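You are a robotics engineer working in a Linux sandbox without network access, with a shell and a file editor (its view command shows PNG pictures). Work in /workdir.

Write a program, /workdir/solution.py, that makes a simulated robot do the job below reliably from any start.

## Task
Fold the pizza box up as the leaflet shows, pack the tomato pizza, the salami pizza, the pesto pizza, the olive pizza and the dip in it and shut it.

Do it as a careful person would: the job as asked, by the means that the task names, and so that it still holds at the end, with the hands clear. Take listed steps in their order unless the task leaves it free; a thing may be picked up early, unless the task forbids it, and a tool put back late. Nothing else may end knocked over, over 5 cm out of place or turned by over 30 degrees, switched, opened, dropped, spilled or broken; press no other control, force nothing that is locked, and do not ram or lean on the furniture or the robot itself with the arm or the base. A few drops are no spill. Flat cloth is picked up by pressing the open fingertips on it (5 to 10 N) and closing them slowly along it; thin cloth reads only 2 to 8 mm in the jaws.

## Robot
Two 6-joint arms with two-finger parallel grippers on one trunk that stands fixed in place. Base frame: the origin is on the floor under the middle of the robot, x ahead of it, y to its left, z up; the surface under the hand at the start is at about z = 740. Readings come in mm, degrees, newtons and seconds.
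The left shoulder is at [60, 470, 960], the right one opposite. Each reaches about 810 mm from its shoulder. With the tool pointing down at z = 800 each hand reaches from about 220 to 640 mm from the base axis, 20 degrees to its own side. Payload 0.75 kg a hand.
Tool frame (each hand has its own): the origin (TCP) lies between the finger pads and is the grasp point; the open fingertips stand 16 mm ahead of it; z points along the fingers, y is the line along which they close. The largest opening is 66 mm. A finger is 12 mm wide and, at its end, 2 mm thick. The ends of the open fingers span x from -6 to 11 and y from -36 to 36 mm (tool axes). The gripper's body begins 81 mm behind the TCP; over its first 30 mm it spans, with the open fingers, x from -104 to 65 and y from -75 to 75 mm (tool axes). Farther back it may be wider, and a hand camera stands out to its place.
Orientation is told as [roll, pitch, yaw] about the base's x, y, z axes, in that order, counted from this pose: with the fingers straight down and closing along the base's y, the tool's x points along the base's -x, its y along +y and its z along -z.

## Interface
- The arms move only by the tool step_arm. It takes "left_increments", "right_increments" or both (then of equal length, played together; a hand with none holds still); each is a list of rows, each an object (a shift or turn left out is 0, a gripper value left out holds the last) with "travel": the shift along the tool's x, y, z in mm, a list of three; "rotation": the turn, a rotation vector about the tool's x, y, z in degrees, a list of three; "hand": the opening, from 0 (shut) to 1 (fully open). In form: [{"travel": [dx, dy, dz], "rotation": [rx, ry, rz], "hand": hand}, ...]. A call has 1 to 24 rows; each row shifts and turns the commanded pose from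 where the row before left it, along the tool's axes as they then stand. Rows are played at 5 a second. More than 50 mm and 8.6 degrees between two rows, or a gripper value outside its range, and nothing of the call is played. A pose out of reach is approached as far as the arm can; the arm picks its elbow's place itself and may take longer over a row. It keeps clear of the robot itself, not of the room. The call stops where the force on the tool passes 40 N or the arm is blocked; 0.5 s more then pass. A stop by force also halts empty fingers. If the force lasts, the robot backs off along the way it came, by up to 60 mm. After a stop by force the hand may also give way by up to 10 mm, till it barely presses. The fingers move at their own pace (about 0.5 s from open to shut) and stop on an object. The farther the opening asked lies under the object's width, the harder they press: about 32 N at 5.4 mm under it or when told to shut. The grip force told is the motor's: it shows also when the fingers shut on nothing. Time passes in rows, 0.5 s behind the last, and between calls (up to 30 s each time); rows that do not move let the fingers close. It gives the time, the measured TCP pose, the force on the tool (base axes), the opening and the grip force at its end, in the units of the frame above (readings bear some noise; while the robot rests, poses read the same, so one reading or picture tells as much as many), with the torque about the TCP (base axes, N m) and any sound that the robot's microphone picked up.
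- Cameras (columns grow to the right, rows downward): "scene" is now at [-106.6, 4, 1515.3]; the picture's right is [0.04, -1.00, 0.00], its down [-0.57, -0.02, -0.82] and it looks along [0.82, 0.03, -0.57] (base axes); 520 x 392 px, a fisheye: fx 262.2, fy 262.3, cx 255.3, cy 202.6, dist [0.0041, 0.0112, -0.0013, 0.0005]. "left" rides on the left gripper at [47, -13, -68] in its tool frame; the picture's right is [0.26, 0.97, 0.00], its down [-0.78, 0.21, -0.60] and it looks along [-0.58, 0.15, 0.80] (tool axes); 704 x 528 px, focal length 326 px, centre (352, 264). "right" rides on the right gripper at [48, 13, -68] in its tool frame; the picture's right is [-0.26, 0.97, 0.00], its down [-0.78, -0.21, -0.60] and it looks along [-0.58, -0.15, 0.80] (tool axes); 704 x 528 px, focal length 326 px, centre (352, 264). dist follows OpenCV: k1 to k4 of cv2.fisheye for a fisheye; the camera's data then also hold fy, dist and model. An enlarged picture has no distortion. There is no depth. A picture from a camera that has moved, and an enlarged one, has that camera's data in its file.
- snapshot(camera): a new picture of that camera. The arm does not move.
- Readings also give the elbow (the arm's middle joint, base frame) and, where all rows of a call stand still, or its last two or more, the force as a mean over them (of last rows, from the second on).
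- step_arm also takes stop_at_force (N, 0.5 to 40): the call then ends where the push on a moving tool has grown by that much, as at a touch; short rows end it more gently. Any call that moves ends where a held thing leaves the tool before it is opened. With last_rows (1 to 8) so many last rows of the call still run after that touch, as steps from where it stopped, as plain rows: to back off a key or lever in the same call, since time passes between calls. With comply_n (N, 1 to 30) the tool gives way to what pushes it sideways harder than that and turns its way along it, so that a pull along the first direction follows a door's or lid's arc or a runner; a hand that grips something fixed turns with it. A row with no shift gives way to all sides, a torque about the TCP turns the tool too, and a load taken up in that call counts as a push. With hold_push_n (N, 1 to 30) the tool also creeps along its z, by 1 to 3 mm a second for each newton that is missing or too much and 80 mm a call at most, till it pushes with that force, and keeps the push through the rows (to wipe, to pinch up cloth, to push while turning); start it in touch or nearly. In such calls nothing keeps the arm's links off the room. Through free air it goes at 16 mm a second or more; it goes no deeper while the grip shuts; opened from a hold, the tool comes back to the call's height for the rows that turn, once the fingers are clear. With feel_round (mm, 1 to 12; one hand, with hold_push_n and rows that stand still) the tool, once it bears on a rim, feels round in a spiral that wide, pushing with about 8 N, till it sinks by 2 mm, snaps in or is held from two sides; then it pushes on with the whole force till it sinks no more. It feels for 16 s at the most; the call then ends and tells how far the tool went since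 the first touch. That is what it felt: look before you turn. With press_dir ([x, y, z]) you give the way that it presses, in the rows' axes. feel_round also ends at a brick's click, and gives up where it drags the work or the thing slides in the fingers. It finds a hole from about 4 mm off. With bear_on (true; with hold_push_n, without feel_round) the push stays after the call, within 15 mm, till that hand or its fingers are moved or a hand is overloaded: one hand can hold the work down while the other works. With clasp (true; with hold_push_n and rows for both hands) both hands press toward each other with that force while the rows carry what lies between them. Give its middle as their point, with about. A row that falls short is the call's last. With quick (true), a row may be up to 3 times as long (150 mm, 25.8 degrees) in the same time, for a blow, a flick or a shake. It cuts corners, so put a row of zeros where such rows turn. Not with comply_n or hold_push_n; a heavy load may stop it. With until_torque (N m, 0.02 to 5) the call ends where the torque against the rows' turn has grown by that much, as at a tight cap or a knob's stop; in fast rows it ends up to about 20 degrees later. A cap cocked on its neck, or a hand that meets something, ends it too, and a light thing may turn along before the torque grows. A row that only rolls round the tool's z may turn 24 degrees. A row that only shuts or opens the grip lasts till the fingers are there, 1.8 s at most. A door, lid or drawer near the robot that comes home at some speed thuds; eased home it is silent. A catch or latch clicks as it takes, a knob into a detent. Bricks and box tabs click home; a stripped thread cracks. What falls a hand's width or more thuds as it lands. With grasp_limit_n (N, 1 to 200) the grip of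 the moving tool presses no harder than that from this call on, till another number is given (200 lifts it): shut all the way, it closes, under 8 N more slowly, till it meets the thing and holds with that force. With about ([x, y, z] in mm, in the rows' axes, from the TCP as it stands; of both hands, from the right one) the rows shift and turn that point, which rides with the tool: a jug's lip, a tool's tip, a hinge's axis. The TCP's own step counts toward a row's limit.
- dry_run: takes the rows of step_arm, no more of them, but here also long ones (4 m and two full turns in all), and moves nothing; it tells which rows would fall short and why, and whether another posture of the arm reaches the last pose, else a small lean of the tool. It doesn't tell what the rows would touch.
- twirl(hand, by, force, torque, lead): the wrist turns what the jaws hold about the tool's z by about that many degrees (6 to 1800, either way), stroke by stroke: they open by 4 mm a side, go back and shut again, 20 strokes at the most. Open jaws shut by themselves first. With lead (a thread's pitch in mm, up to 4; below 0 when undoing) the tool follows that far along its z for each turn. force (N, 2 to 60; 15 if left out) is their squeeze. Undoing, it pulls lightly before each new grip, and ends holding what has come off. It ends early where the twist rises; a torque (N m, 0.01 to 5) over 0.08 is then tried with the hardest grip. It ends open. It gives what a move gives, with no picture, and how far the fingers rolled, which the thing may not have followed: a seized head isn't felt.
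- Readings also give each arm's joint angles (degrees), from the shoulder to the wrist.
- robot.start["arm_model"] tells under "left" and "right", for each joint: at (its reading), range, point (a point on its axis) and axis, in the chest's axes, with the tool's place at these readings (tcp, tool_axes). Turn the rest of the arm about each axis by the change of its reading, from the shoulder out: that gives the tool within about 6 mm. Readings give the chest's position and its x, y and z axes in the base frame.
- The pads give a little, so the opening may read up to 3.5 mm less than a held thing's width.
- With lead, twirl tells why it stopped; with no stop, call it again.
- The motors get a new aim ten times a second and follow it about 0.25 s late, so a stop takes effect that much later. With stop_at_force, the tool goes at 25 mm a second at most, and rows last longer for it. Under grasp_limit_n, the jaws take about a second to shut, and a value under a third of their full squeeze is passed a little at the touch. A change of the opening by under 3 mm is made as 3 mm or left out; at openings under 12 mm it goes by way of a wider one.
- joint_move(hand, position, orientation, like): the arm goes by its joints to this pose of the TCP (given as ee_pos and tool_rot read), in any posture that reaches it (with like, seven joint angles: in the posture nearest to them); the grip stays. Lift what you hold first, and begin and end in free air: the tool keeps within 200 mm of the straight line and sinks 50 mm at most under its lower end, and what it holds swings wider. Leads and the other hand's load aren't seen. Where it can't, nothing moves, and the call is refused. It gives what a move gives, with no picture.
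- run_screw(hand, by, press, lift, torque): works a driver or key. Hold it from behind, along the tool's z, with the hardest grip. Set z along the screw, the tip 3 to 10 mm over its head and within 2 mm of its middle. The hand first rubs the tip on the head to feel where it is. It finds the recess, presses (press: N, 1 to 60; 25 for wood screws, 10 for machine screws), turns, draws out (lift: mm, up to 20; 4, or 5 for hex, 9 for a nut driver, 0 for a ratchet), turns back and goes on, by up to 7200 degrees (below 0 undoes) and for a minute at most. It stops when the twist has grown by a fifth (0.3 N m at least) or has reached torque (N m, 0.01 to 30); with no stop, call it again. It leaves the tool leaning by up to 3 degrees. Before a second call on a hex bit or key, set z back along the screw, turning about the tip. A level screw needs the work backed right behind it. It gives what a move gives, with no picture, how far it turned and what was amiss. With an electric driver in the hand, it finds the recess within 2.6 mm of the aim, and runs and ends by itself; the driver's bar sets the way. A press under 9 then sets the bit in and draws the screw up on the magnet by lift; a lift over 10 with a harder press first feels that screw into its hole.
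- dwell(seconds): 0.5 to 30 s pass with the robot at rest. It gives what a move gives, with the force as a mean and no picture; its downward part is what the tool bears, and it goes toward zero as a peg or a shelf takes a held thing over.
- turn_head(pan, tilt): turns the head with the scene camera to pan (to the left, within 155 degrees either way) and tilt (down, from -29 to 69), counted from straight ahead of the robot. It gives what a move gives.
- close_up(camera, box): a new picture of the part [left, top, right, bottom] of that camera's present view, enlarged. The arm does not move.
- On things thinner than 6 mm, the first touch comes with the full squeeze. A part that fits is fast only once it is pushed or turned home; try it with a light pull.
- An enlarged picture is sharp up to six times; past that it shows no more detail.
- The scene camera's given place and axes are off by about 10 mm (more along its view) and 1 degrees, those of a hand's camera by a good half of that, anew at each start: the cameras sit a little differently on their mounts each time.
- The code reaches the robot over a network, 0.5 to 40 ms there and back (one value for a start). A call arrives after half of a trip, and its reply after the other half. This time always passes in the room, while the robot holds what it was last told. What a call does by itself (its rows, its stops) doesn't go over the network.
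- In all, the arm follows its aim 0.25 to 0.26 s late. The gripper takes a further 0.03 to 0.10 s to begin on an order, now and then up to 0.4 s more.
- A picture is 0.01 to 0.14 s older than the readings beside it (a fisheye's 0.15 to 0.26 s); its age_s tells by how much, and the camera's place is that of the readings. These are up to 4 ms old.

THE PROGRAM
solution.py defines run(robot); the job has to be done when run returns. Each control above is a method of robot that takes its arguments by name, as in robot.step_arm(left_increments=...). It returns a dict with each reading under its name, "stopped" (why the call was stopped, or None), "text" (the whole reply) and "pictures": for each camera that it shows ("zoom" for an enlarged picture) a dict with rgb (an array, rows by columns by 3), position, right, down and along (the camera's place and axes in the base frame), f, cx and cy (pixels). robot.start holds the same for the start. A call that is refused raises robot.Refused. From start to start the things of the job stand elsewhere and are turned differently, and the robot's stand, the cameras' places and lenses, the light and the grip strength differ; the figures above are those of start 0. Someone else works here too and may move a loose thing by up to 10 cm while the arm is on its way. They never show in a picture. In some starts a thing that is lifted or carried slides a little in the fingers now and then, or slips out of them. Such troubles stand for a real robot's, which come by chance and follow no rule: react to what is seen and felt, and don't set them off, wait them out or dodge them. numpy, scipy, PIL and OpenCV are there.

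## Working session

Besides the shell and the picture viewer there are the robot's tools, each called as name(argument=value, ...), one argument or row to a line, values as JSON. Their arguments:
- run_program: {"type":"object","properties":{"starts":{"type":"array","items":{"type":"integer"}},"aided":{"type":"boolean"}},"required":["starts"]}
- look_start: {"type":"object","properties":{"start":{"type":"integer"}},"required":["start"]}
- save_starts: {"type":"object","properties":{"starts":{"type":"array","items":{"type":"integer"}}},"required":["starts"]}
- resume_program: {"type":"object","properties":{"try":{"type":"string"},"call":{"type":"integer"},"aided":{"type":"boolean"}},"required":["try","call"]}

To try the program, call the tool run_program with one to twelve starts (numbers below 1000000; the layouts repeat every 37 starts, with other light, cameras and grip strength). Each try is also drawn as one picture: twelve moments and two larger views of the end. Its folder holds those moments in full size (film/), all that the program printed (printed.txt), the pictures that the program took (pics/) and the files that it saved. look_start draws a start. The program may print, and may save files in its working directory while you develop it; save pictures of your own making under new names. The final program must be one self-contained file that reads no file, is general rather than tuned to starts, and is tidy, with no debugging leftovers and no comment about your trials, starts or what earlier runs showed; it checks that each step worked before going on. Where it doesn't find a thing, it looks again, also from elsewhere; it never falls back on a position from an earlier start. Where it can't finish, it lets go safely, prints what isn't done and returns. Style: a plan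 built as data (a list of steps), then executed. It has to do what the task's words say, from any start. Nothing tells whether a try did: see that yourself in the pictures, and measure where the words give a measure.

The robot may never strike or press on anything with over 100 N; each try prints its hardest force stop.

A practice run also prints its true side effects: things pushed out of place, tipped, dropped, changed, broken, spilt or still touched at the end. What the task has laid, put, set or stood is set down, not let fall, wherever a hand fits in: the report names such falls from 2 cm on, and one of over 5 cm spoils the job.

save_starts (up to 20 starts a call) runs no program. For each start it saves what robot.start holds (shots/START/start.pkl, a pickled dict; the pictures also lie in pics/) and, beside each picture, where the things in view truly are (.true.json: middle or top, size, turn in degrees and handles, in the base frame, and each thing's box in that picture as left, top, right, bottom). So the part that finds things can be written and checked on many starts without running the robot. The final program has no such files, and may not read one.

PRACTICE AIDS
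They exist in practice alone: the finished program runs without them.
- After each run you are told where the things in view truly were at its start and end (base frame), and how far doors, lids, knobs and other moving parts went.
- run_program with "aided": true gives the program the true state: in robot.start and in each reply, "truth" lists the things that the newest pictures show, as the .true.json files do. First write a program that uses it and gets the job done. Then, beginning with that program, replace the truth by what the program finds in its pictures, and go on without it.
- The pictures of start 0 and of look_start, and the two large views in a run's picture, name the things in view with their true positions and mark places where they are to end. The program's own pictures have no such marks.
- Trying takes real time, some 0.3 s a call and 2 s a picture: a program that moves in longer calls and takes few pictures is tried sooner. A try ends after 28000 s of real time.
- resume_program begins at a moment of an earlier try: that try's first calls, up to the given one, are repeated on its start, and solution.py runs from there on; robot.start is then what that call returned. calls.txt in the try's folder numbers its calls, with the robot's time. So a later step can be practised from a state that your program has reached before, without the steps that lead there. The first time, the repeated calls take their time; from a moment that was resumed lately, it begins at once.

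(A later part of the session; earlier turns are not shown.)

```bash
cd /workdir; cat src/e_folding.py
```

```text
from d_cell import *


# ---------------------------------------------------------------------------- holding and moving the box

def touch_poses(cell, hand, spot, leans):
    """A map from a place of the box to the pose in which the shut fingers rest on that spot of its card."""
    def pose_at(R, frame):
        return tool_at(R, apply(frame, [*spot, 3]), low_tip(R))

    def merit(R):
        T = up(pose_at(R, cell.box.frame), 12)
        return min(cell.clearance(hand, T, 0), margin(hand, [T]) - 3, 8)

    return partial(pose_at, max((leaning(hand, lean, yaw) for yaw in (0, 90, -90) for lean in leans), key=merit))


def pin(cell, hand, spot, lean):
    """The shut fingers hold the box down."""
    at = touch_poses(cell, hand, spot, (lean, lean - 12, lean + 10))
    cell.travel(hand, up(at(cell.box.frame), 90), 0)
    cell.confirm()
    T = at(cell.box.frame)
    cell.move(hand, [up(T, 6)], within=1.5)
    cell.play({hand: [Row(up(T, 1)), Row(T, None, -14 * EZ)]})


def unpin(cell, hand):
    T = cell.arms[hand].tool()
    cell.move(hand, [up(T, 8), up(T, 80)])


def drag(cell, goal):
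    """Both hands press on the card with their fingertips and slide it to the goal."""
    at = {}
    for hand, v in (('right', -35), ('left', 180)):
        u = np.clip(285 - apply(cell.box.frame, [0, v, 0])[0], 0, 30 if hand == 'right' else 70)
        at[hand] = touch_poses(cell, hand, (u, v), (15, 3))
        cell.travel(hand, up(at[hand](cell.box.frame), 70), 0)
    cell.confirm()
    start = cell.box.frame
    cell.move_both({hand: [up(at[hand](start), 5)] for hand in at})
    for hand in at:
        cell.settle(hand, 1.5)
    cell.play({hand: [Row(up(at[hand](start), 1)), Row(at[hand](start), None, -10 * EZ)] for hand in at})
    ways = {hand: at[hand](goal)[:3, 3] - at[hand](start)[:3, 3] for hand in at}
    pushes = {hand: 4 * unit(way) - 10 * EZ for hand, way in ways.items()}
    shares = span(0, 1, 12 / (max(map(norm, ways.values())) + 1))[1:]
    cell.play({hand: [Row(at[hand](between(start, goal, t)), None, pushes[hand]) for t in shares] for hand in at})
    cell.box = Box(goal, cell.box.angles)
    cell.play({hand: [Row(at[hand](goal), None, pushes[hand] - 0.7 * cell.arms[hand].error() * [1, 1, 0])] * 2 for hand in at})
    cell.move_both({hand: [up(cell.arms[hand].tool(), dz) for dz in (6, 70)] for hand in at})


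WALL_GRIP = tool_at(leaning('right', 0), [0, -88.4, 30])


def hold_wall(cell):
    """The right hand takes hold of the finished front wall."""
    cell.travel('right', up(cell.box.frame @ WALL_GRIP, 60), 34)
    cell.confirm()
    T = cell.box.frame @ WALL_GRIP
    cell.move('right', [T], within=1.5)
    cell.play({'right': [Row(T, 0)]}, squeeze=18)
    if not 5 < cell.arms['right'].width < 14:
        raise Trouble('the front wall is not in the fingers')
    cell.play({'right': [Row(T, 0, -3 * EZ)]}, squeeze=18)


def release_wall(cell):
    T = cell.arms['right'].tool()
    cell.play({'right': [Row(T, 30, ZERO)] * 2 + line(T, [up(T, 60)])}, squeeze=200)


def slide_by_wall(cell, goal):
    hold_wall(cell)
    start = cell.box.frame
    shares = np.linspace(0, 1, steps_between(start, goal, 10, 2) + 1)[1:]
    cell.play({'right': [Row(between(start, goal, t) @ WALL_GRIP, 0, -EZ) for t in shares]}, squeeze=18, carrying=True)
    cell.box = Box(goal, cell.box.angles)
    release_wall(cell)


# Where the box should lie for a step: the x, y and yaw liked best, how far from that y will do, and the poses needed there.
Place = namedtuple('Place', 'x y yaw leeway needs')


def put_in_place(cell, place):
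    """Slides the box until the hands have room for the step."""
    for _ in range(3):
        edges, needs, here = cell.box.edges(), place.needs(cell), cell.box.frame

        def room(frame):
            move = frame @ inv(here)
            card = apply(move, edges[edges[:, 2] < TABLE + 45])
            return min(cell.free_space(card[card[:, 0] > 400]).min(initial=99) - 2,
                       *(cell.ease(hand, [move @ T for T in poses], width) for hand, poses, width in needs))

        near = abs(here[1, 3] - place.y) < place.leeway and abs(yaw_of(here) - place.yaw) < 12
        if near and room(here) >= 0:
            return
        offsets = sorted(product(range(-72, 31, 6), (0, -20, 20), (0, 3, -3, 6, -6, 9)), key=lambda d: norm(np.multiply(d, [1, 0.7, 2])))
        best, goal = -np.inf, None
        for dx, dy, turn in offsets:
            frame = on_table(place.x + dx, place.y + dy, place.yaw + turn)
            spare = room(frame)
            if spare > best + 0.5:
                best, goal = spare, frame
            if best > 7:
                break
        if near and room(here) > best - 3:
            return
        (slide_by_wall if locked(cell) else drag)(cell, goal)
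        cell.withdraw(*SIDE)
        cell.look(hands=SIDE)


# ---------------------------------------------------------------------------- folding card that lies on the table

def rest_after(top):
    """The angle that a crease keeps after it has been folded this far."""
    return 0.65 * (top - 12)


def overbend(cell, name, first, goal, most=178):
    """How far to fold a crease: `first`, and on a later go as much farther as the last one fell short."""
    top = cell.notes[name] + (goal - cell.box.angles[name]) / 0.65 if name in cell.notes else first
    return float(np.clip(top, first, most))


# A crease as one hand works it: the creases that add up to its angle, its place (u, v) and outward direction on the box,
# the panel's length, the opening that pries it, which way the tool's y points, and the length of a narrow strip at its root.
Hinge = namedtuple('Hinge', 'creases hand u v heading length bite sense strip')
FAR_SIDE = Hinge(('far side',), 'right', 86.5, -30, 0, 50, 59, -1, 0)
NEAR_SIDE = Hinge(('near side',), 'right', -86.5, -70, 180, 50, 59, 1, 0)
INNER_WALL = Hinge(('wall top', 'inner wall'), 'right', 0, -141.8, -90, 54.6, 62, -1, 6.6)
FRONT_WALL = Hinge(('front wall',), 'right', 0, -91.7, -90, 0, 0, -1, 0)
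FLAP = Hinge(('flap',), 'left', 0, 314.8, 90, 41.5, 54.5, 1, 0)


def angle_of(hinge, cell):
    return sum(cell.box.angles[name] for name in hinge.creases)


class Fold:
    """One hand astride a crease. One fingertip pins the card behind it, the other lifts the panel as the hand rolls over.

    Its frame lies on the table under the crease, with x pointing out along the flat panel.
    """

    def __init__(self, cell, hinge):
        self.cell, self.hinge, self.hand, self.arm = cell, hinge, hinge.hand, cell.arms[hinge.hand]
        self.angle, self.sunk = angle_of(hinge, cell), 0.0

    def frame(self):
        return self.cell.box.frame @ pose(rz(self.hinge.heading), [self.hinge.u, self.hinge.v, 0])

    def axes(self, roll):
        return ry(-roll) @ axes(-EZ, self.hinge.sense * EX)

    def by_lifter(self, roll, width, x, z):
        """The pose with the lifting fingertip x beyond the flat panel's edge and z over the table."""
        R = self.axes(roll)
        return self.frame() @ tool_at(R, [self.hinge.length + x, 0, z], low_tip(R, self.hinge.sense * width / 2))

    def by_pin(self, behind, roll, width, z=3.5):
        """The pose with the pinning fingertip this far behind the crease."""
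        R = self.axes(roll)
        z += 1.5 * max(sind(roll), 0) + self.sunk
        return self.frame() @ tool_at(R, [-behind, 0, z], low_tip(R, -self.hinge.sense * width / 2))

    def push(self, inward, down):
        return self.frame()[:3, :3] @ [-inward, 0, -down]

    def play(self, rows, squeeze=None):
        self.cell.play({self.hand: rows}, squeeze)

    def outer_face(self, behind, angle, share=1.0):
        """A point of the panel's outer face, seen from the pinning fingertip."""
        strip = self.hinge.strip
        return [behind, -1.5] + strip * ray(angle / 2) + (share * self.hinge.length - strip) * ray(angle) + 1.5 * ray(angle - 90)

    def opening(self, behind, angle, roll):
        """The opening that holds the panel at this angle."""
        edge, normal = self.outer_face(behind, angle), ray(angle - 90)
        width = edge @ ray(roll) - 0.087 * (edge @ ray(roll + 90))
        if angle > roll + 60:
            width = max(width, edge @ normal / (ray(roll) @ normal))
        return min(width, OPEN)

    def feel_card(self, behind, roll):
        """The card's height is where the pinning fingertip has come to rest."""
        tip = TIP - [0, self.hinge.sense * self.arm.width / 2, 0]
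        dz = apply(self.arm.tool(), tip)[2] - apply(self.by_pin(behind, roll, self.arm.width), tip)[2]
        self.sunk += dz
        self.arm.aimed = self.arm.joints(up(self.arm.goal, dz))

    def bear_down(self, behind, roll):
        self.feel_card(behind, roll)
        self.play([Row(self.by_pin(behind, roll, self.arm.width), None, self.push(1, 20))])
        self.feel_card(behind, roll)

    def come_down(self, behind, roll, width):
        self.cell.travel(self.hand, self.by_pin(behind, roll, width, 70), width)
        self.cell.confirm(self.hand)
        self.cell.move(self.hand, [self.by_pin(behind, roll, width, 9)], within=1.5)
        self.play([Row(self.by_pin(behind, roll, width, 4)), Row(self.by_pin(behind, roll, width), None, self.push(0, 8))])

    def let_go(self, behind, roll, width):
        path = [(roll, w) for w in span(width, OPEN, 8)[1:]] + [(r, OPEN) for r in span(roll, 20, 7)[1:]]
        self.play([Row(self.by_pin(behind, r, w), w, self.push(0, 4)) for r, w in path], squeeze=200)
        self.cell.move(self.hand, [up(self.arm.tool(), 6), back(self.arm.tool(), 70)])

    def roll_edge(self, behind, rolls, per_call, least):
        """With the panel's cut edge pressed against the lifting finger, the hand rolls about the pinning fingertip."""
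        for i in range(0, len(rolls), per_call):
            part = rolls[i:i + per_call]
            self.play([Row(self.by_pin(behind, r, self.arm.width), self.arm.width - 7, self.push(2, 20)) for r in part], squeeze=11)
            self.feel_card(behind, part[-1])
            if self.arm.width < least or (self.arm.squeeze < 2 and i > per_call):
                break
        else:
            self.cell.wait(4)
        self.let_go(behind, part[-1], self.arm.width)

    def pry(self):
        """Gets a panel off the table: a fingertip is set on the table beside its edge and bites on it."""
        shut, wide = self.hinge.bite, min(self.hinge.bite + 7, OPEN)
        tilt, bite = -atand(5, wide), -atand(3, shut)
        self.cell.travel(self.hand, self.by_lifter(tilt, wide, 4, 45), wide)
        self.cell.confirm(self.hand)
        self.cell.move(self.hand, [self.by_lifter(tilt, wide, 4, 6)], mm=12, within=1.5)
        rows = [Row(self.by_lifter(tilt, wide, x, z), None, self.push(0, f)) for x, z, f in ((4, 2, 0), (4, 0.5, 1), (1.5, 0.5, 2), (-1.5, 0.5, 2))]
        rows += [Row(self.by_lifter(tilt, w, -1.5, 0.5), w, self.push(1, 3)) for w in span(wide, shut, 3)[1:]]
        self.play(rows + [Row(self.by_lifter(bite, shut, -1.5, 0.5), None, self.push(1, f)) for f in (4, 8)], squeeze=11)
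        T = inv(self.frame()) @ self.arm.tool()
        behind = -apply(T, low_tip(T, -self.hinge.sense * self.arm.width / 2))[0]
        self.bear_down(behind, bite)
        self.roll_edge(behind, [bite, -1, *range(2, 40, 3)], 2, self.hinge.length - 6)

    def lift_edge(self):
        """Takes a panel that already stands off the table farther up by its edge."""
        width = self.opening(8, self.angle, 0)
        self.come_down(8, 0, min(width + 8, OPEN))
        self.bear_down(8, 0)
        self.play([Row(self.by_pin(8, 0, w), w, self.push(1, 20)) for w in span(self.arm.width, width + 1, 4)[1:]], squeeze=11)
        self.feel_card(8, 0)
        self.roll_edge(8, list(span(0, 48, 4)), 3, 0.6 * self.hinge.length)

    def stroke(self, behind, roll_at, top, hold):
        """The lifting finger pushes the panel's face over to `top`, while the hand rolls as `roll_at` tells."""
        path = [(roll_at(a), self.opening(behind, a, roll_at(a))) for a in span(self.angle - 3, top, 6)]
        roll, width = path[0]
        self.come_down(behind, roll, min(width + 8, OPEN))
        self.feel_card(behind, roll)
        path = [(roll, w) for w in span(min(width + 8, OPEN), width, 8)[1:]] + path
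        jaws = [None] + [w for _, w in path]
        rows = [(r, w, jaw) for (r, w), jaw in zip(path + path[-1:], jaws)]
        for i in range(0, len(rows), 4):
            self.play([Row(self.by_pin(behind, r, w), jaw, self.push(0, 15)) for r, w, jaw in rows[i:i + 4]], squeeze=200)
            self.feel_card(behind, rows[i:i + 4][-1][0])
        self.cell.wait(hold)
        self.let_go(behind, *path[-1])

    def sweep(self):
        """A stroke that keeps the fingertip at the panel's edge, for a panel that still leans far out."""
        height = max(self.outer_face(9, self.angle - 3)[1], 0)

        def roll_at(angle):
            edge = self.outer_face(9, angle)
            return min(atand(edge[1], edge[0]) - np.degrees(np.arcsin(min(height / norm(edge), 0.9))), 50)

        self.stroke(9, roll_at, self.angle + 76, 4)

    def pressing_point(self):
        return min(36, 60 - self.outer_face(0, max(self.angle, 55))[0])

    def press(self, top):
        """A stroke that lays the standing panel far over the floor."""
        behind = self.pressing_point()

        def roll_at(angle):
            point = self.outer_face(behind, angle, 0.68)
            return min(atand(point[1], point[0]), 0.9 * (angle - self.angle + 3), 49)

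        self.stroke(behind, roll_at, top, 7)


def lift_panel(hinge, cell):
    """One go at raising a panel from the table, in the way that suits its angle."""
    fold = Fold(cell, hinge)
    (fold.pry if fold.angle < 8 else fold.lift_edge if fold.angle < 32 else fold.sweep)()


def lifting_needs(hinge, cell):
    fold = Fold(cell, hinge)
    lowest = fold.by_lifter(-4.5, OPEN, 3, 0.5) if fold.angle < 8 else fold.by_pin(8, 0, OPEN)
    return [(hinge.hand, [lowest, fold.by_pin(9, 20, OPEN)], OPEN), (hinge.hand, [fold.by_pin(9, 48, 45)], 45)]


def square_side(hinge, cell):
    name = hinge.creases[0]
    top = overbend(cell, name, 164, 90)
    Fold(cell, hinge).press(top)
    cell.notes[name] = top


def squaring_needs(hinge, cell):
    fold = Fold(cell, hinge)
    behind = fold.pressing_point()
    return [(hinge.hand, [fold.by_pin(behind, 0, OPEN), fold.by_pin(behind, 20, OPEN)], OPEN), (hinge.hand, [fold.by_pin(behind, 49, 20)], 20)]


# ---------------------------------------------------------------------------- folding card that stands free

def bend(cell, hand, at, name, top, squeeze):
    """Takes a panel by its faces, turns it to `top` and goes back with it. at(angle) is the tool's pose for an angle."""
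    now, rest = cell.box.angles[name], max(rest_after(top), cell.box.angles[name])
    cell.travel(hand, back(at(now), 50), 24)
    cell.confirm()
    cell.move(hand, [at(now)], within=1.5)
    cell.play({hand: [Row(at(now), 0)]}, squeeze)
    if not 1 < cell.arms[hand].width < 9:
        raise Trouble(f'the {name} is not in the fingers')
    cell.play({hand: [Row(at(a)) for a in span(now, top, 7)[1:]]})
    cell.wait(6)
    cell.play({hand: [Row(at(a)) for a in span(top, rest, 7)[1:]] + [Row(at(rest), 18)] * 3}, squeeze=200)
    cell.move(hand, [back(at(rest), 50)])
    cell.box = cell.box.folded({name: rest})


def easiest(cell, hand, options, angles):
    """Of several maps from an angle to the tool's pose, the one that leaves the most to spare."""
    return max(options, key=lambda at: min(cell.ease(hand, [back(at(angles[0]), 50), *map(at, angles)], 24), 12))


def ear_poses(cell, side, end):
    """The hand for an ear, and its poses as it holds the ear from above."""
    hand, name = 'right' if end == 'front' else 'left', f'{side} {end} ear'
    su, sv = 1 if side == 'far' else -1, -1 if end == 'front' else 1
    now, wall = cell.box.angles[name], cell.box.angles[side + ' side']

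    def at(grip, angle):
        return cell.box.folded({name: angle, side + ' side': np.interp(angle, [now, now + 30], [wall, min(wall, 89)])}).panels()[name] @ grip

    grips = [tool_at(axes(-su * EX, face * EZ), [su * 122.5, sv * 130.3, 1.5]) for face in (1, -1)]
    return hand, easiest(cell, hand, [partial(at, grip) for grip in grips], span(now, 155, 30))


def ear_needs(side, end, cell):
    hand, at = ear_poses(cell, side, end)
    return [(hand, [at(a) for a in span(cell.box.angles[f'{side} {end} ear'], 155, 45)], 10)]


def fold_ear(side, end, cell):
    name = f'{side} {end} ear'
    hand, at = ear_poses(cell, side, end)
    top = overbend(cell, name, 152, 90.5, 165)
    pin(cell, OTHER[hand], *(((0, 60), 25) if end == 'front' else ((0, -30), 20)))
    bend(cell, hand, at, name, top, 20)
    cell.notes[name] = top
    unpin(cell, OTHER[hand])


# ---------------------------------------------------------------------------- the double front wall

def inner_wall_point(front, top, inner, r):
    """The inner wall's outer face, r from its crease, in the frame of the front wall's crease."""
    total = front + top + inner
    return [0, 1.5] + 50.1 * ray(front) + 6.6 * ray(front + top) + r * ray(total) + 1.5 * ray(total - 90)


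def front_needs(cell):
    fold = Fold(cell, FRONT_WALL)
    return [('right', [fold.by_lifter(-48, OPEN, 118, 15), fold.by_lifter(-48, OPEN, 30, 70), fold.by_lifter(0, OPEN, 8, 36)], OPEN)]


def raise_front_wall(cell):
    """A fingertip goes under the lifted inner wall and carries it up, and the front wall with it."""
    fold, inner = Fold(cell, FRONT_WALL), angle_of(INNER_WALL, cell) + 3
    at = partial(fold.by_lifter, -48, OPEN)
    pin(cell, 'left', (0, 50), 22)
    cell.travel('right', at(118, 70), OPEN)
    cell.move('right', [at(118, 15), at(112, 5)], mm=12, within=1.5)
    cell.move('right', [at(86, 4)], mm=8)
    points = [inner_wall_point(a, 0, inner, 22 + 6 * max(1 - a / 30, 0)) for a in span(0, 92, 6)]
    for i in range(0, len(points), 4):
        fold.play([Row(at(*p), None, fold.push(2, 0)) for p in points[i:i + 4]])
    cell.wait(3)
    cell.move('right', [at(30, 70), at(100, 40), at(125, 70)])
    cell.box = cell.box.folded({'front wall': 48})
    unpin(cell, 'left')


# Rolling the inner wall over the ears: the angles of the three creases, how far from its crease one fingertip bears on the
# inner wall, how far outside the front wall's crease the other fingertip is, and the push.
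ROLL = [(70, 5, 22, 36, 72, 0), (90, 5, 22, 36, 25, 0), (90, 18, 32, 36, 12, 0), (91, 38, 48, 36, 8, 0), (85, 15, 22, 36, 16, 0),
        (85, 15, 22, 10, 18, 0), (90, 38, 38, 10, 14, 6), (90, 65, 38, 10, 14, 12), (90, 92, 38, 10, 14, 14), (90, 95, 38, 10, 14, 18),
        (90, 92, 50, 18, 8, 8), (90, 92, 58, 24, 3, 6), (90, 88, 76, 29, 2, 5), (90, 90, 92, 32, 1.5, 5)]


def roll_inner_wall(cell):
    """Rolls the inner wall over and down into the box, and clamps both walls so that the tabs find their slots."""
    fold = Fold(cell, FRONT_WALL)

    def row(front, top, inner, r, outside, push):
        point = inner_wall_point(front, top, inner, r)
        tilt = float(np.clip(atand(point[1] - 36, max(outside - point[0], 1)), -2, 47))
        width = max((outside - point[0]) / cosd(tilt), 0)
        return Row(fold.by_lifter(-tilt, width, *(point + width * ray(-tilt))), width, fold.push(*-push * ray(front + top + inner + 90)))

    front, top, inner = (cell.box.angles[name] for name in ('front wall', 'wall top', 'inner wall'))
    keys = np.array([(front - 14, 5, 22, 36, 112, 0)] + ROLL, float)
    keys[:, 1:3] = np.maximum(keys[:, 1:3], [top, inner])
    keys[1, 0] = max(keys[1, 0], front)
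    first = row(*keys[0])
    cell.travel('right', back(first.pose, 40), first.width)
    cell.move('right', [first.pose])
    for a, b in zip(keys, keys[1:]):
        n = int(max(abs(b - a)[:3].sum() / 7, abs(b - a)[3] / 5)) + 1
        fold.play([row(*key) for key in np.linspace(a, b, n + 1)[1:]], squeeze=15)
    clamp = lambda z: fold.by_lifter(0, 9.6, 1.5, z)
    fold.play([Row(clamp(22), 0, fold.push(0, 5))] * 3, squeeze=20)
    fold.play([Row(clamp(22), 0, ZERO)] * 2, squeeze=8)
    for z in (18, 14, 10):
        fold.play([Row(clamp(z), 0, fold.push(0, 8))] * 2, squeeze=8)
    fold.play([Row(fold.by_lifter(0, 24, 8, 22), 24, ZERO)] * 3, squeeze=200)
    cell.move('right', [fold.by_lifter(0, 24, 8, 80)])


WALL_PRESS = tool_at(leaning('right', 0, 90), [0, -86, 53])


def press_tabs(cell):
    """Presses on the wall's top until both tabs have clicked home."""
    for u in (0, -48, 48):
        if cell.clicks < 2:
            T = cell.box.frame @ shift(u, 0, 0) @ WALL_PRESS
            cell.move('right', [up(T, 22), up(T, 9)], 0, within=1.5)
            for push in (5, 10, 14, 17):
                cell.play({'right': [Row(T, 0, -push * EZ)] * 2})
            cell.move('right', [up(T, 30)])


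def rolled_in(cell):
    return cell.box.angles['front wall'] > 84 and angle_of(INNER_WALL, cell) > 168


def locked(cell):
    return cell.clicks >= 2 and rolled_in(cell)


def lock_front_wall(cell):
    pin(cell, 'left', (0, 50), 22)
    if rolled_in(cell):
        cell.travel('right', up(cell.box.frame @ WALL_PRESS, 30), 0)
    else:
        cell.clicks = 0
        roll_inner_wall(cell)
    press_tabs(cell)
    cell.box = cell.box.folded({'front wall': 90, 'wall top': 90, 'inner wall': 90})
    unpin(cell, 'left')
```

```bash
cd /workdir; cat src/c_vision.py; cat src/f_lid.py src/z_plan.py
```

```text
from a_geometry import *


# ---------------------------------------------------------------------------- the blank

def mirrored(points):
    return [(-u, v) for u, v in points]


def both_halves(points):
    return points + mirrored(points[::-1])


def blank_panels():
    """name: (the panel it hangs on, a point of the crease, the crease's axis, outline, cut edges), all lying flat."""
    def middle(parent, v, edge, free_end=False):
        cuts = [both_halves(edge)] if free_end else [edge, mirrored(edge)]
        return parent, (0, v, 1.5), np.sign(v) * EX, both_halves(edge), cuts

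    panels = {
        'floor': (None, ZERO, EZ, both_halves([(86.5, -91.7), (86.5, 91.5)]), []),
        'front wall': middle('floor', -91.7, [(88, -91.7), (88, -141.8)]),
        'wall top': middle('front wall', -141.8, [(84.5, -141.8), (84.5, -148.4)]),
        'inner wall': middle('wall top', -148.4, [(83.9, -148.4), (81.1, -196.4), (66, -196.4), (64, -199.5), (32, -199.5), (30, -196.4)], True),
        'back wall': middle('floor', 91.5, [(86.5, 91.5), (86.5, 141.5)]),
        'lid': ('back wall', (0, 141.5, 1.5), EX, both_halves([(82.1, 141.5), (82.1, 314.8)]), []),
        'flap': middle('lid', 314.8, [(77.2, 314.8), (65.2, 356.4)], True),
    }
    side = [(86.5, -88.3), (136.5, -88.3), (136.5, 88.3), (86.5, 88.3)]
    front_ear = [(89.6, -88.3), (89.6, -148), (124, -148), (134.5, -129), (134.5, -88.3)]
    back_ear = [(89.4, 88.3), (89.4, 146.1), (124, 146.1), (134.5, 127), (134.5, 88.3)]
    wing = [(82.1, 147.5), (91, 150.7), (100.3, 157.1), (110.6, 169.3), (123.8, 194.6), (123.8, 292.1), (82.1, 308.6)]
    for name, s, put in (('far', 1, list), ('near', -1, mirrored)):
        panels[name + ' side'] = ('floor', (s * 86.5, 0, 1.5), -s * EY, put(side), [put(side[1:3])])
        panels[name + ' front ear'] = (name + ' side', (0, -88.3, 1.5), -EX, put(front_ear), [put(front_ear)])
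        panels[name + ' back ear'] = (name + ' side', (0, 88.3, 1.5), EX, put(back_ear), [put(back_ear)])
        panels[name + ' wing'] = ('lid', (s * 82.1, 0, 1.5), -s * EY, put(wing), [put(wing)])
    return panels


PANELS = blank_panels()


def edge_samples():
    """Points along the cut edges and creases: each with its outward normal, its panel and the panel that hangs there."""
    samples = []
    for name, (parent, _, _, outline, cuts) in PANELS.items():
        edges = [(a, b, 4.0, name, '') for cut in cuts for a, b in zip(cut, cut[1:])]
        for a, b, step, owner, hung in edges + [(outline[0], outline[-1], 6.0, parent, name)] * bool(parent):
            a, length, d = np.array(a), norm(np.subtract(b, a)), unit(np.subtract(b, a))
            n = np.array([d[1], -d[0]])
            n *= np.sign(n @ (a - np.mean(outline, axis=0))) * (-1 if hung else 1)
            if length > 9:
                samples += [([*(a + t * d), 1.5], [*n, 0], owner, hung) for t in np.linspace(3, length - 3, int(length / step))]
    return map(np.array, zip(*samples))


def half_planes(outline):
    hull = cv2.convexHull(np.float32(outline))[:, 0].astype(float)
    d = np.roll(hull, -1, axis=0) - hull
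    n = np.column_stack([d[:, 1], -d[:, 0]]) / norm(d, axis=1)[:, None]
    return n, (n * hull).sum(1)


def lineage(name):
    return [name] + lineage(PANELS[name][0]) if name else []


EDGE_POINTS, EDGE_NORMALS, EDGE_OWNERS, EDGE_HUNG = edge_samples()
OWNED = {name: EDGE_OWNERS == name for name in PANELS}
HUNG = {name: EDGE_HUNG == name for name in PANELS}
CARRIED = {name: np.array([name in lineage(owner) for owner in EDGE_OWNERS]) for name in PANELS}
BOUNDS = {name: half_planes(panel[3]) for name, panel in PANELS.items()}
CREASES = [name for name in PANELS if name != 'floor']


def carried_by(groups):
    """Which edge samples move with the creases named in these groups."""
    return sum((CARRIED[name] for group in groups for name in group), np.zeros(len(EDGE_POINTS))) > 0


class Box:
    """Where the box lies and how far each crease is folded."""

    def __init__(self, frame, angles=None):
        self.frame = frame
        self.angles = dict(angles or dict.fromkeys(PANELS, 0.0))

    def folded(self, changes):
        return Box(self.frame, {**self.angles, **changes})

    def panels(self):
        """For each panel, the map from the flat blank to where it now is."""
        frames = {None: self.frame}
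        for name, (parent, point, axis, _, _) in PANELS.items():
            frames[name] = frames[parent] @ about(point, axis, self.angles[name])
        del frames[None]
        return frames

    def edges(self):
        """Where the edge samples are."""
        points = np.zeros_like(EDGE_POINTS)
        for name, T in self.panels().items():
            points[OWNED[name]] = apply(T, EDGE_POINTS[OWNED[name]])
        return points

    def distance(self, points):
        """How far each point is from the card."""
        gaps = []
        for name, T in self.panels().items():
            p = apply(inv(T), points)
            gaps.append(np.hypot(np.maximum((p[:, :2] @ BOUNDS[name][0].T - BOUNDS[name][1]).max(1), 0), p[:, 2] - 1.5) - 1.5)
        return np.min(gaps, axis=0)

    def edges_seen_from(self, eye):
        """The rims of the faces turned to the eye: points, outward normals, directions, and which are not hidden."""
        frames = self.panels()
        points, normals, faces, onward = (np.zeros_like(EDGE_POINTS) for _ in range(4))
        for name, T in frames.items():
            own, R = OWNED[name], T[:3, :3]
            points[own], normals[own], faces[own] = apply(T, EDGE_POINTS[own]), EDGE_NORMALS[own] @ R.T, R[:, 2]
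            onward[HUNG[name]] = EDGE_NORMALS[HUNG[name]] @ R.T
        along, sight = np.cross(faces, normals), (eye - points) / norm(eye - points, axis=1)[:, None]
        facing, across = (sight * faces).sum(1), np.cross(along, sight)
        across *= (np.sign((across * normals).sum(1)) / norm(across, axis=1))[:, None]
        crease = EDGE_HUNG != ''
        seen = (abs(facing) > 0.12) & (~crease | ((across * onward).sum(1) < -0.12))
        normals[crease] = across[crease]
        points += 1.5 * np.where(crease[:, None], across, np.sign(facing)[:, None] * faces)
        for name, T in frames.items():
            e, p = apply(inv(T), eye) - 1.5 * EZ, apply(inv(T), points) - 1.5 * EZ
            behind = seen & (p[:, 2] * e[2] < 0) & ~OWNED[name] & ~HUNG[name]
            hit = e[:2] + (p[behind, :2] - e[:2]) * (e[2] / (e[2] - p[behind, 2]))[:, None]
            seen[behind] = (hit @ BOUNDS[name][0].T - BOUNDS[name][1]).max(1) > 2.5
        return points, normals, along, seen


# ---------------------------------------------------------------------------- pictures

def stated_camera(picture):
    R = np.column_stack([picture['right'], picture['down'], picture['along']])
    return pose(Rotation.from_matrix(R).as_matrix(), picture['position'])


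def sample(image, xy):
    """The image at pixel positions of any shape; nan outside."""
    flat = np.float32(xy).reshape(-1, xy.shape[-2], 2) - 0.5
    values = cv2.remap(image, flat, None, cv2.INTER_LINEAR, borderValue=[np.nan] * 4)
    return values.reshape(xy.shape[:-1] + image.shape[2:])


class View:
    """A picture and the camera's pose. Card is told from wood and from its own brown cut edges by being bluer."""

    def __init__(self, picture, camera):
        self.camera, self.f, self.centre = camera, picture['f'], np.array([picture['cx'], picture['cy']])
        self.rgb = cv2.GaussianBlur(np.float32(picture['rgb']), (0, 0), 0.7)
        self.fields = {}

    def project(self, points):
        """Pixel positions and depths."""
        q = apply(inv(self.camera), points)
        return self.centre + self.f * q[..., :2] / np.maximum(q[..., 2:], 1), q[..., 2]

    def rims(self, box):
        """The card's edges that should show: which, their places, pixels, outward pixel normals and pixels per mm."""
        points, normals, along, seen = box.edges_seen_from(self.camera[:3, 3])
        xy, depth = self.project(points)
        seen &= (depth > 25) & (xy > 4).all(1) & (xy < np.array(self.rgb.shape[1::-1]) - 4).all(1)
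        points, xy = points[seen], xy[seen]
        t = self.project(points + along[seen])[0] - xy
        n = np.column_stack([-t[:, 1], t[:, 0]]) / (norm(t, axis=1)[:, None] + 1e-9)
        n *= np.sign((n * (self.project(points + normals[seen])[0] - xy)).sum(1))[:, None]
        return np.flatnonzero(seen), points, xy, n, self.f / depth[seen]

    def edge_field(self, blur):
        """A blurred vector field that points from card to wood across each such edge."""
        blur = 2.0 ** np.round(np.log2(np.clip(blur, 1, 16)))
        if not self.fields:
            blue = np.log(self.rgb[..., 2] + 8)
            dimming, warming = (np.dstack(np.gradient(m)[::-1]) for m in (-blue, np.log(self.rgb[..., 0] + 8) - blue))
            strength = np.sqrt(np.maximum((dimming * warming).sum(2), 0))
            self.fields[0] = dimming * (np.clip(strength - 0.02, 0, 0.1) / (norm(dimming, axis=2) + 1e-6))[..., None]
        if blur not in self.fields:
            self.fields[blur] = cv2.GaussianBlur(self.fields[0], (0, 0), blur) * blur
        return self.fields[blur]

    def find_edges(self, xy, n, radius):
        """How far along each normal the card ends (nan where no such edge is within the radius), and where wood shows in its place."""
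        reach = int(2 * radius.max()) + 1
        s = np.arange(-reach - 8, reach + 9) / 2
        line = sample(self.rgb, xy[:, None] + n[:, None] * s[:, None]) + 8
        blue, warmth = line[..., 2], np.log(line[..., 0] / line[..., 2])
        card = np.nanpercentile(np.append(warmth[:, :reach + 4], 0), 20)
        k = np.arange(8, len(s) - 8)
        inside = (warmth[:, k - 4] + warmth[:, k - 7]) / 2
        slope = np.nan_to_num((blue[:, k - 1] - blue[:, k + 1]) / blue[:, k - 4])
        good = ((inside < card + 0.42) & (np.fmax(warmth[:, k + 3], warmth[:, k + 7]) > inside + 0.1)
                & (blue[:, k + 3] < 0.8 * blue[:, k - 4]) & (abs(s[k]) <= radius[:, None]))
        good[:, 1:-1] &= (slope[:, 1:-1] >= slope[:, 2:]) & (slope[:, 1:-1] >= slope[:, :-2])
        good[:, [0, -1]] = False
        score = good * np.minimum(slope, 0.2) * (1 - 0.5 * abs(s[k]) / radius[:, None])
        best, row = score.argmax(1), np.arange(len(xy))
        a, b, c = (slope[row, np.clip(best + i, 0, len(k) - 1)] for i in (-1, 0, 1))
        offset = s[k][best] + 0.25 * (a - c) / np.minimum(a - 2 * b + c, -1e-6)
        return np.where(score[row, best] > 0.03, offset, np.nan), warmth[:, reach + 2] > card + 0.55


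def agreement(view, box, blur_mm, moves=None, among=None):
    """How well the box's edges lie on card edges; with `moves`, once for the box under each of those maps."""
    index, points, xy, n, scale = view.rims(box)
    keep = np.ones(len(index), bool) if among is None else among[index]
    if keep.sum() < 2:
        return 0.0
    if moves is not None:
        keep[1::2] = False
        xy = view.project(np.einsum('kij,nj->kni', moves[:, :3, :3], points[keep]) + moves[:, None, :3, 3])[0]
    else:
        xy = xy[keep]
    field = view.edge_field(blur_mm * np.median(scale[keep]))
    return np.nan_to_num((sample(field, xy) * n[keep]).sum(-1)).sum(-1)


def search_place(views, box, reach, turn, step, among=None):
    """The box slid on the table by up to `reach` and turned by up to `turn` to where it fits best."""
    grid = np.arange(-reach, reach + 0.1, step)
    moves = np.tile(np.eye(4), (len(grid) ** 2, 1, 1))
    moves[:, :2, 3] = np.stack(np.meshgrid(grid, grid), -1).reshape(-1, 2)
    found = []
    for yaw in span(-turn, turn, step / 3):
        turned = Box(box.frame @ about([0, 70, 0], EZ, yaw), box.angles)
        score = sum(agreement(view, turned, 0.7 * step, moves, among) for view in views) + np.zeros(len(moves))
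        found.append((score.max(), moves[score.argmax()] @ turned.frame))
    return Box(max(found, key=lambda f: f[0])[1], box.angles)


def search_angles(views, box, ranges, among):
    """The box with these creases at the angles within their ranges that fit best, on a coarse grid and then a finer one."""
    step = {name: 60 / (10 + np.sqrt(CARRIED[name].sum())) * len(ranges) for name in ranges}
    for blur in (1.5 * len(ranges), 1.5):
        options = [box.folded(dict(zip(ranges, angles))) for angles in product(*(span(*ranges[name], step[name]) for name in ranges))]
        box = max(options, key=lambda option: sum(agreement(view, option, blur, among=among) for view in views))
        ranges = {name: (box.angles[name] - step[name], box.angles[name] + step[name]) for name in ranges}
        step = {name: step[name] / 2.5 for name in ranges}
    return box


ON_TABLE = (0.01, 0.01, 5, 15, 15, 0.01)


class Fit:
    """Draws a box onto the edges in the views. `loose` gives the doubt in its turns and shifts and `creases` in its angles."""

    def __init__(self, views, box, loose, creases=None, radii=(8, 5, 3, 2, 1.5, 1.5), among=None):
        creases = creases or {}
        self.among = np.ones(len(EDGE_POINTS), bool) if among is None else among
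        prior = 1 / np.array([*loose, *creases.values()]) ** 2
        total = np.zeros(len(prior))
        self.box = box
        for radius in radii:
            J, r = self.measure(views, list(creases), radius)
            step = np.zeros(len(prior))
            for scale in (radius, radius / 2, radius / 4, radius / 4):
                w = 1 / (1 + ((r - J @ step) / scale) ** 2) / (4 * scale) ** 2
                self.information = J.T @ (J * w[:, None])
                step = np.linalg.solve(self.information + np.diag(prior), J.T @ (w * r) - prior * total)
            total += step
            self.box = Box(self.box.frame @ twist(step), self.box.angles)
            for name, turn in zip(creases, step[6:]):
                self.box.angles[name] += turn
        doubt = np.sqrt(np.diag(inv(self.information + np.diag(prior))))
        self.doubt, self.crease_doubt = doubt[:6], dict(zip(creases, doubt[6:]))
        close = abs(r - J @ step) < 0.9
        self.matched = np.bincount(self.index[close], minlength=len(EDGE_POINTS))
        self.rms = np.sqrt(np.mean(np.append((r - J @ step)[close], 0.5) ** 2))

    def measure(self, views, creases, radius):
        """How far the edges found lie from the model's, in mm, and how that changes with the box's pose and angles."""
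        B, frames = self.box.frame, self.box.panels()
        rows, gaps, found = [np.zeros((0, 6 + len(creases)))], [[]], [np.zeros(0, int)]
        self.missing = np.zeros(len(EDGE_POINTS))
        for view in views:
            index, points, xy, n, scale = view.rims(self.box)
            if not len(index):
                continue
            offset, wood = view.find_edges(xy, n, np.clip(radius * scale, 1.8, 45))
            ok = np.isfinite(offset) & self.among[index]
            self.missing[index[wood & ~ok & self.among[index]]] += 1
            index, points, xy, n, scale = index[ok], points[ok], xy[ok], n[ok], scale[ok]
            across = np.column_stack([n, -((xy - view.centre) * n).sum(1) / view.f]) @ view.camera[:3, :3].T
            columns = [np.radians(np.cross(points - B[:3, 3], across) @ B[:3, :3]), across @ B[:3, :3]]
            for name in creases:
                point, axis = apply(frames[name], PANELS[name][1]), frames[name][:3, :3] @ PANELS[name][2]
                columns.append(np.radians(np.cross(points - point, across) @ axis) * CARRIED[name][index])
            rows.append(np.column_stack(columns))
            gaps.append(offset[ok] / scale)
            found.append(index)
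        self.index = np.concatenate(found)
        return np.vstack(rows), np.concatenate(gaps)

    def sound(self, least):
        """Enough edges were found, and hardly any is missing where bare table shows."""
        return self.matched.sum() >= least and self.missing.sum() < 0.15 * self.matched.sum()
from e_folding import *


# ---------------------------------------------------------------------------- the lid

def lid_point(wall, slope, s, d=-1.5):
    """(v, z) of the point s along the lid and d inside it, with the back wall and the lid at these angles to the table."""
    return [91.5, 1.5] + 50 * ray(wall) + s * ray(slope) + d * ray(slope + 90)


def flap_point(wall, slope, flap, r, d=-1.5):
    return lid_point(wall, slope, 173.3, 0) + r * ray(slope + flap) + d * ray(slope + flap + 90)


def in_profile(cell, point, lean, y=0.0):
    """The pose in the box's middle plane that leans toward the lid's end and has the fingertip at y on this (v, z)."""
    return cell.box.frame @ tool_at(rx(-lean) @ DOWN, [0, *point], TIP + [0, y, 0])


def under_flap(cell, wall, load=1.0, d=-1.5, r=26):
    """The left hand with a fingertip under the flap; under load the lid and the flap give a little."""
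    point = flap_point(wall, wall + 10 * load, cell.box.angles['flap'] + 10 * load, r, d)
    return in_profile(cell, point, np.interp(wall, [20, 90], [50, 12]), 20)


def lid_needs(cell):
    return [('left', [under_flap(cell, wall) for wall in (0, 20, 45, 70, 90)], 40)]


def raise_lid(cell):
    """A fingertip goes under the lifted flap and carries it up, and the lid and the back wall with it."""
    at, now = partial(under_flap, cell), cell.box.angles['back wall']
    hold_wall(cell)
    cell.travel('left', up(at(now, 0, -6, 60), 40), 40)
    cell.move('left', [up(at(now, 0, -6, 52), -8)], within=1.5)
    cell.move('left', [at(now, 0, -6)], mm=8)
    for part in np.array_split(span(now, 90, 4), 3):
        cell.play({'left': [Row(at(wall, min((wall - now) / 12, 1))) for wall in part]})
    cell.wait(4)
    cell.play({'left': [Row(at(wall, (wall - 30) / 60)) for wall in span(90, 30, 5)]})
    cell.move('left', [at(30, 0) @ shift(0, 15, -45)])
    cell.box = cell.box.folded({'back wall': 45})
    release_wall(cell)


def wing_poses(cell, side):
    """The left hand's poses as it holds a wing by its faces from the lid's free end."""
    name, su = side + ' wing', 1 if side == 'far' else -1

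    def at(grip, angle):
        return cell.box.folded({name: angle}).panels()[name] @ grip

    grips = [tool_at(axes([-su * sind(skew), -cosd(skew), 0], face * EZ), [su * 106, 284, 1.5]) for skew in (25, 15, 5) for face in (-1, 1)]
    return easiest(cell, 'left', [partial(at, grip) for grip in grips], span(cell.box.angles[name], 118, 30))


def wing_pinch(cell, side, skew, face, angle):
    """The pose that has one finger on the outside of the lid and one on the outside of the wing."""
    su, half = 1 if side == 'far' else -1, (180 - angle) / 2
    inward = np.array([-su * cosd(half), 0, sind(half)])
    R = axes(sind(skew) * inward - cosd(skew) * EY, face * np.array([su * sind(half), 0, cosd(half)]))
    point = [su * 82.1, 276, 1.5] + inward * (29 * cosd(half) - 1.5 * sind(half))
    return cell.box.panels()['lid'] @ tool_at(R, point, TIP + 5 * np.sign(R[:, 0] @ inward) * EX)


def pinch_poses(cell, side):
    options = [partial(wing_pinch, cell, side, skew, face) for skew in (28, 22, 16) for face in (-1, 1)]
    return easiest(cell, 'left', options, span(cell.box.angles[side + ' wing'], 170, 30))


def wing_needs(side, cell):
    now = cell.box.angles[side + ' wing']
    at, top = (wing_poses(cell, side), 118) if now < 55 else (pinch_poses(cell, side), 170)
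    return [('left', [back(at(now), 50), *map(at, span(now, top, 45))], 30)]


def fold_wing(side, cell):
    """A flat wing is turned up by its faces. One that stands is pinched against the lid."""
    name = side + ' wing'
    hold_wall(cell)
    now = cell.box.angles[name]
    if now < 55:
        bend(cell, 'left', wing_poses(cell, side), name, 118, 28)
    else:
        at, top = pinch_poses(cell, side), overbend(cell, name, 166, 94, 184)
        width = lambda angle: 58 * sind((180 - angle) / 2) + 3 * cosd((180 - angle) / 2)
        cell.travel('left', back(at(now), 50), width(now) + 12)
        cell.confirm()
        cell.move('left', [at(now)], within=1.5)
        cell.play({'left': [Row(at(now), width(now) + 5)] + [Row(at(a), width(a)) for a in span(now, top, 6)]}, squeeze=200)
        cell.wait(6)
        cell.play({'left': [Row(at(a), width(a)) for a in span(top, 90, 7)[1:]] + [Row(at(90), width(90) + 12)] * 2})
        cell.move('left', [back(at(90), 50)])
        cell.box, cell.notes[name] = cell.box.folded({name: 90}), top
    release_wall(cell)


def flap_poses(cell):
    def at(grip, angle):
        return cell.box.folded({'flap': angle}).panels()['flap'] @ grip

    grips = [tool_at(axes(-EY, face * EZ), [0, 334, 1.5]) for face in (-1, 1)]
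    return easiest(cell, 'left', [partial(at, grip) for grip in grips], span(cell.box.angles['flap'], 84, 30))


def flap_needs(cell):
    return [('left', list(map(flap_poses(cell), span(cell.box.angles['flap'], 84, 30))), 24)]


def fold_flap(cell):
    hold_wall(cell)
    bend(cell, 'left', flap_poses(cell), 'flap', 84, 28)
    release_wall(cell)
from f_lid import *


# ---------------------------------------------------------------------------- the plan

# A step is tried until `done`, at most `tries` times. Before each go the box is put in `place`; after it,
# the creases in `watch` are measured, group by group, within the ranges given.
Step = namedtuple('Step', 'name done act place watch tries', defaults=(None, (), 4))


def reached(least, *creases):
    return lambda cell: sum(cell.box.angles[name] for name in creases) >= least


def central(needs):
    return Place(358, -35, 2, 30, needs)


def side_steps():
    sides = {'far': FAR_SIDE, 'near': NEAR_SIDE}
    for side, hinge in sides.items():
        yield Step(f'raise the {side} side', reached(56, side + ' side'), partial(lift_panel, hinge),
                   central(partial(lifting_needs, hinge)), [{side + ' side': (0, 95)}], 9)
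    for side, hinge in sides.items():
        watch = [{side + ' side': (45, 110)}] + [{f'{side} {end} ear': (-60, 10)} for end in ('front', 'back')]
        yield Step(f'square the {side} side', reached(87, side + ' side'), partial(square_side, hinge),
                   central(partial(squaring_needs, hinge)), watch, 5)
    for end, side in product(('front', 'back'), sides):
        name = f'{side} {end} ear'
        yield Step(f'fold in the {name}', reached(86.5, name), partial(fold_ear, side, end),
                   central(partial(ear_needs, side, end)), [{side + ' side': (75, 105)}, {name: (-60, 115)}])


def front_steps():
    walls = [{'front wall': (0, 100)}, {'wall top': (0, 100), 'inner wall': (0, 115)}]
    yield Step('lift the inner wall', reached(14, *INNER_WALL.creases), partial(lift_panel, INNER_WALL),
               central(partial(lifting_needs, INNER_WALL)), [{'inner wall': (0, 70)}], 6)
    yield Step('raise the front wall', reached(38, 'front wall'), raise_front_wall,
               central(front_needs), [{'front wall': (0, 80), 'inner wall': (0, 60)}])
    yield Step('roll the inner wall in and lock its tabs', locked, lock_front_wall, central(front_needs), walls, 5)


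def lid_steps():
    lid = {'back wall': (0, 100), 'lid': (-20, 40)}
    yield Step('lift the flap', reached(18, 'flap'), partial(lift_panel, FLAP),
               Place(358, -128, 2, 12, partial(lifting_needs, FLAP)), [{'flap': (0, 70)}], 6)
    yield Step('raise the back wall and the lid', reached(35, 'back wall'), raise_lid, Place(358, -110, 2, 60, lid_needs), [lid, {'flap': (0, 70)}])
    for side in ('far', 'near'):
        yield Step(f'fold in the {side} wing', reached(91, side + ' wing'), partial(fold_wing, side),
                   Place(358, -90, 2, 60, partial(wing_needs, side)), [{'back wall': (25, 80)}, {side + ' wing': (-10, 115)}], 6)
    yield Step('fold the flap', reached(38, 'flap'), fold_flap, Place(358, -90, 2, 60, flap_needs), [{'back wall': (25, 80)}, {'flap': (0, 90)}])


PLAN = [Step('find the blank and learn the robot\'s errors', lambda cell: cell.board is not None, Cell.calibrate, tries=3),
        *side_steps(), *front_steps(), *lid_steps()]


def attempt(cell, step):
    """One go at a step, and a look at what came of it."""
    try:
        if step.place:
            put_in_place(cell, step.place)
        step.act(cell)
        cell.withdraw(*SIDE)
    except Trouble as trouble:
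        print(f'{step.name}: {trouble}')
        cell.recover()
    if cell.board:
        cell.look(step.watch, SIDE)


def carry_out(cell, step):
    for _ in range(step.tries):
        if not step.done(cell):
            attempt(cell, step)
    return step.done(cell)


def run(robot):
    cell, to_do = Cell(robot), list(PLAN)
    try:
        while to_do and carry_out(cell, to_do[0]):
            to_do.pop(0)
    except Trouble as trouble:
        print(f'{to_do[0].name}: {trouble}')
    print('Not done: ' + '; '.join(step.name for step in to_do) if to_do else 'The box is folded, packed and shut.')
```

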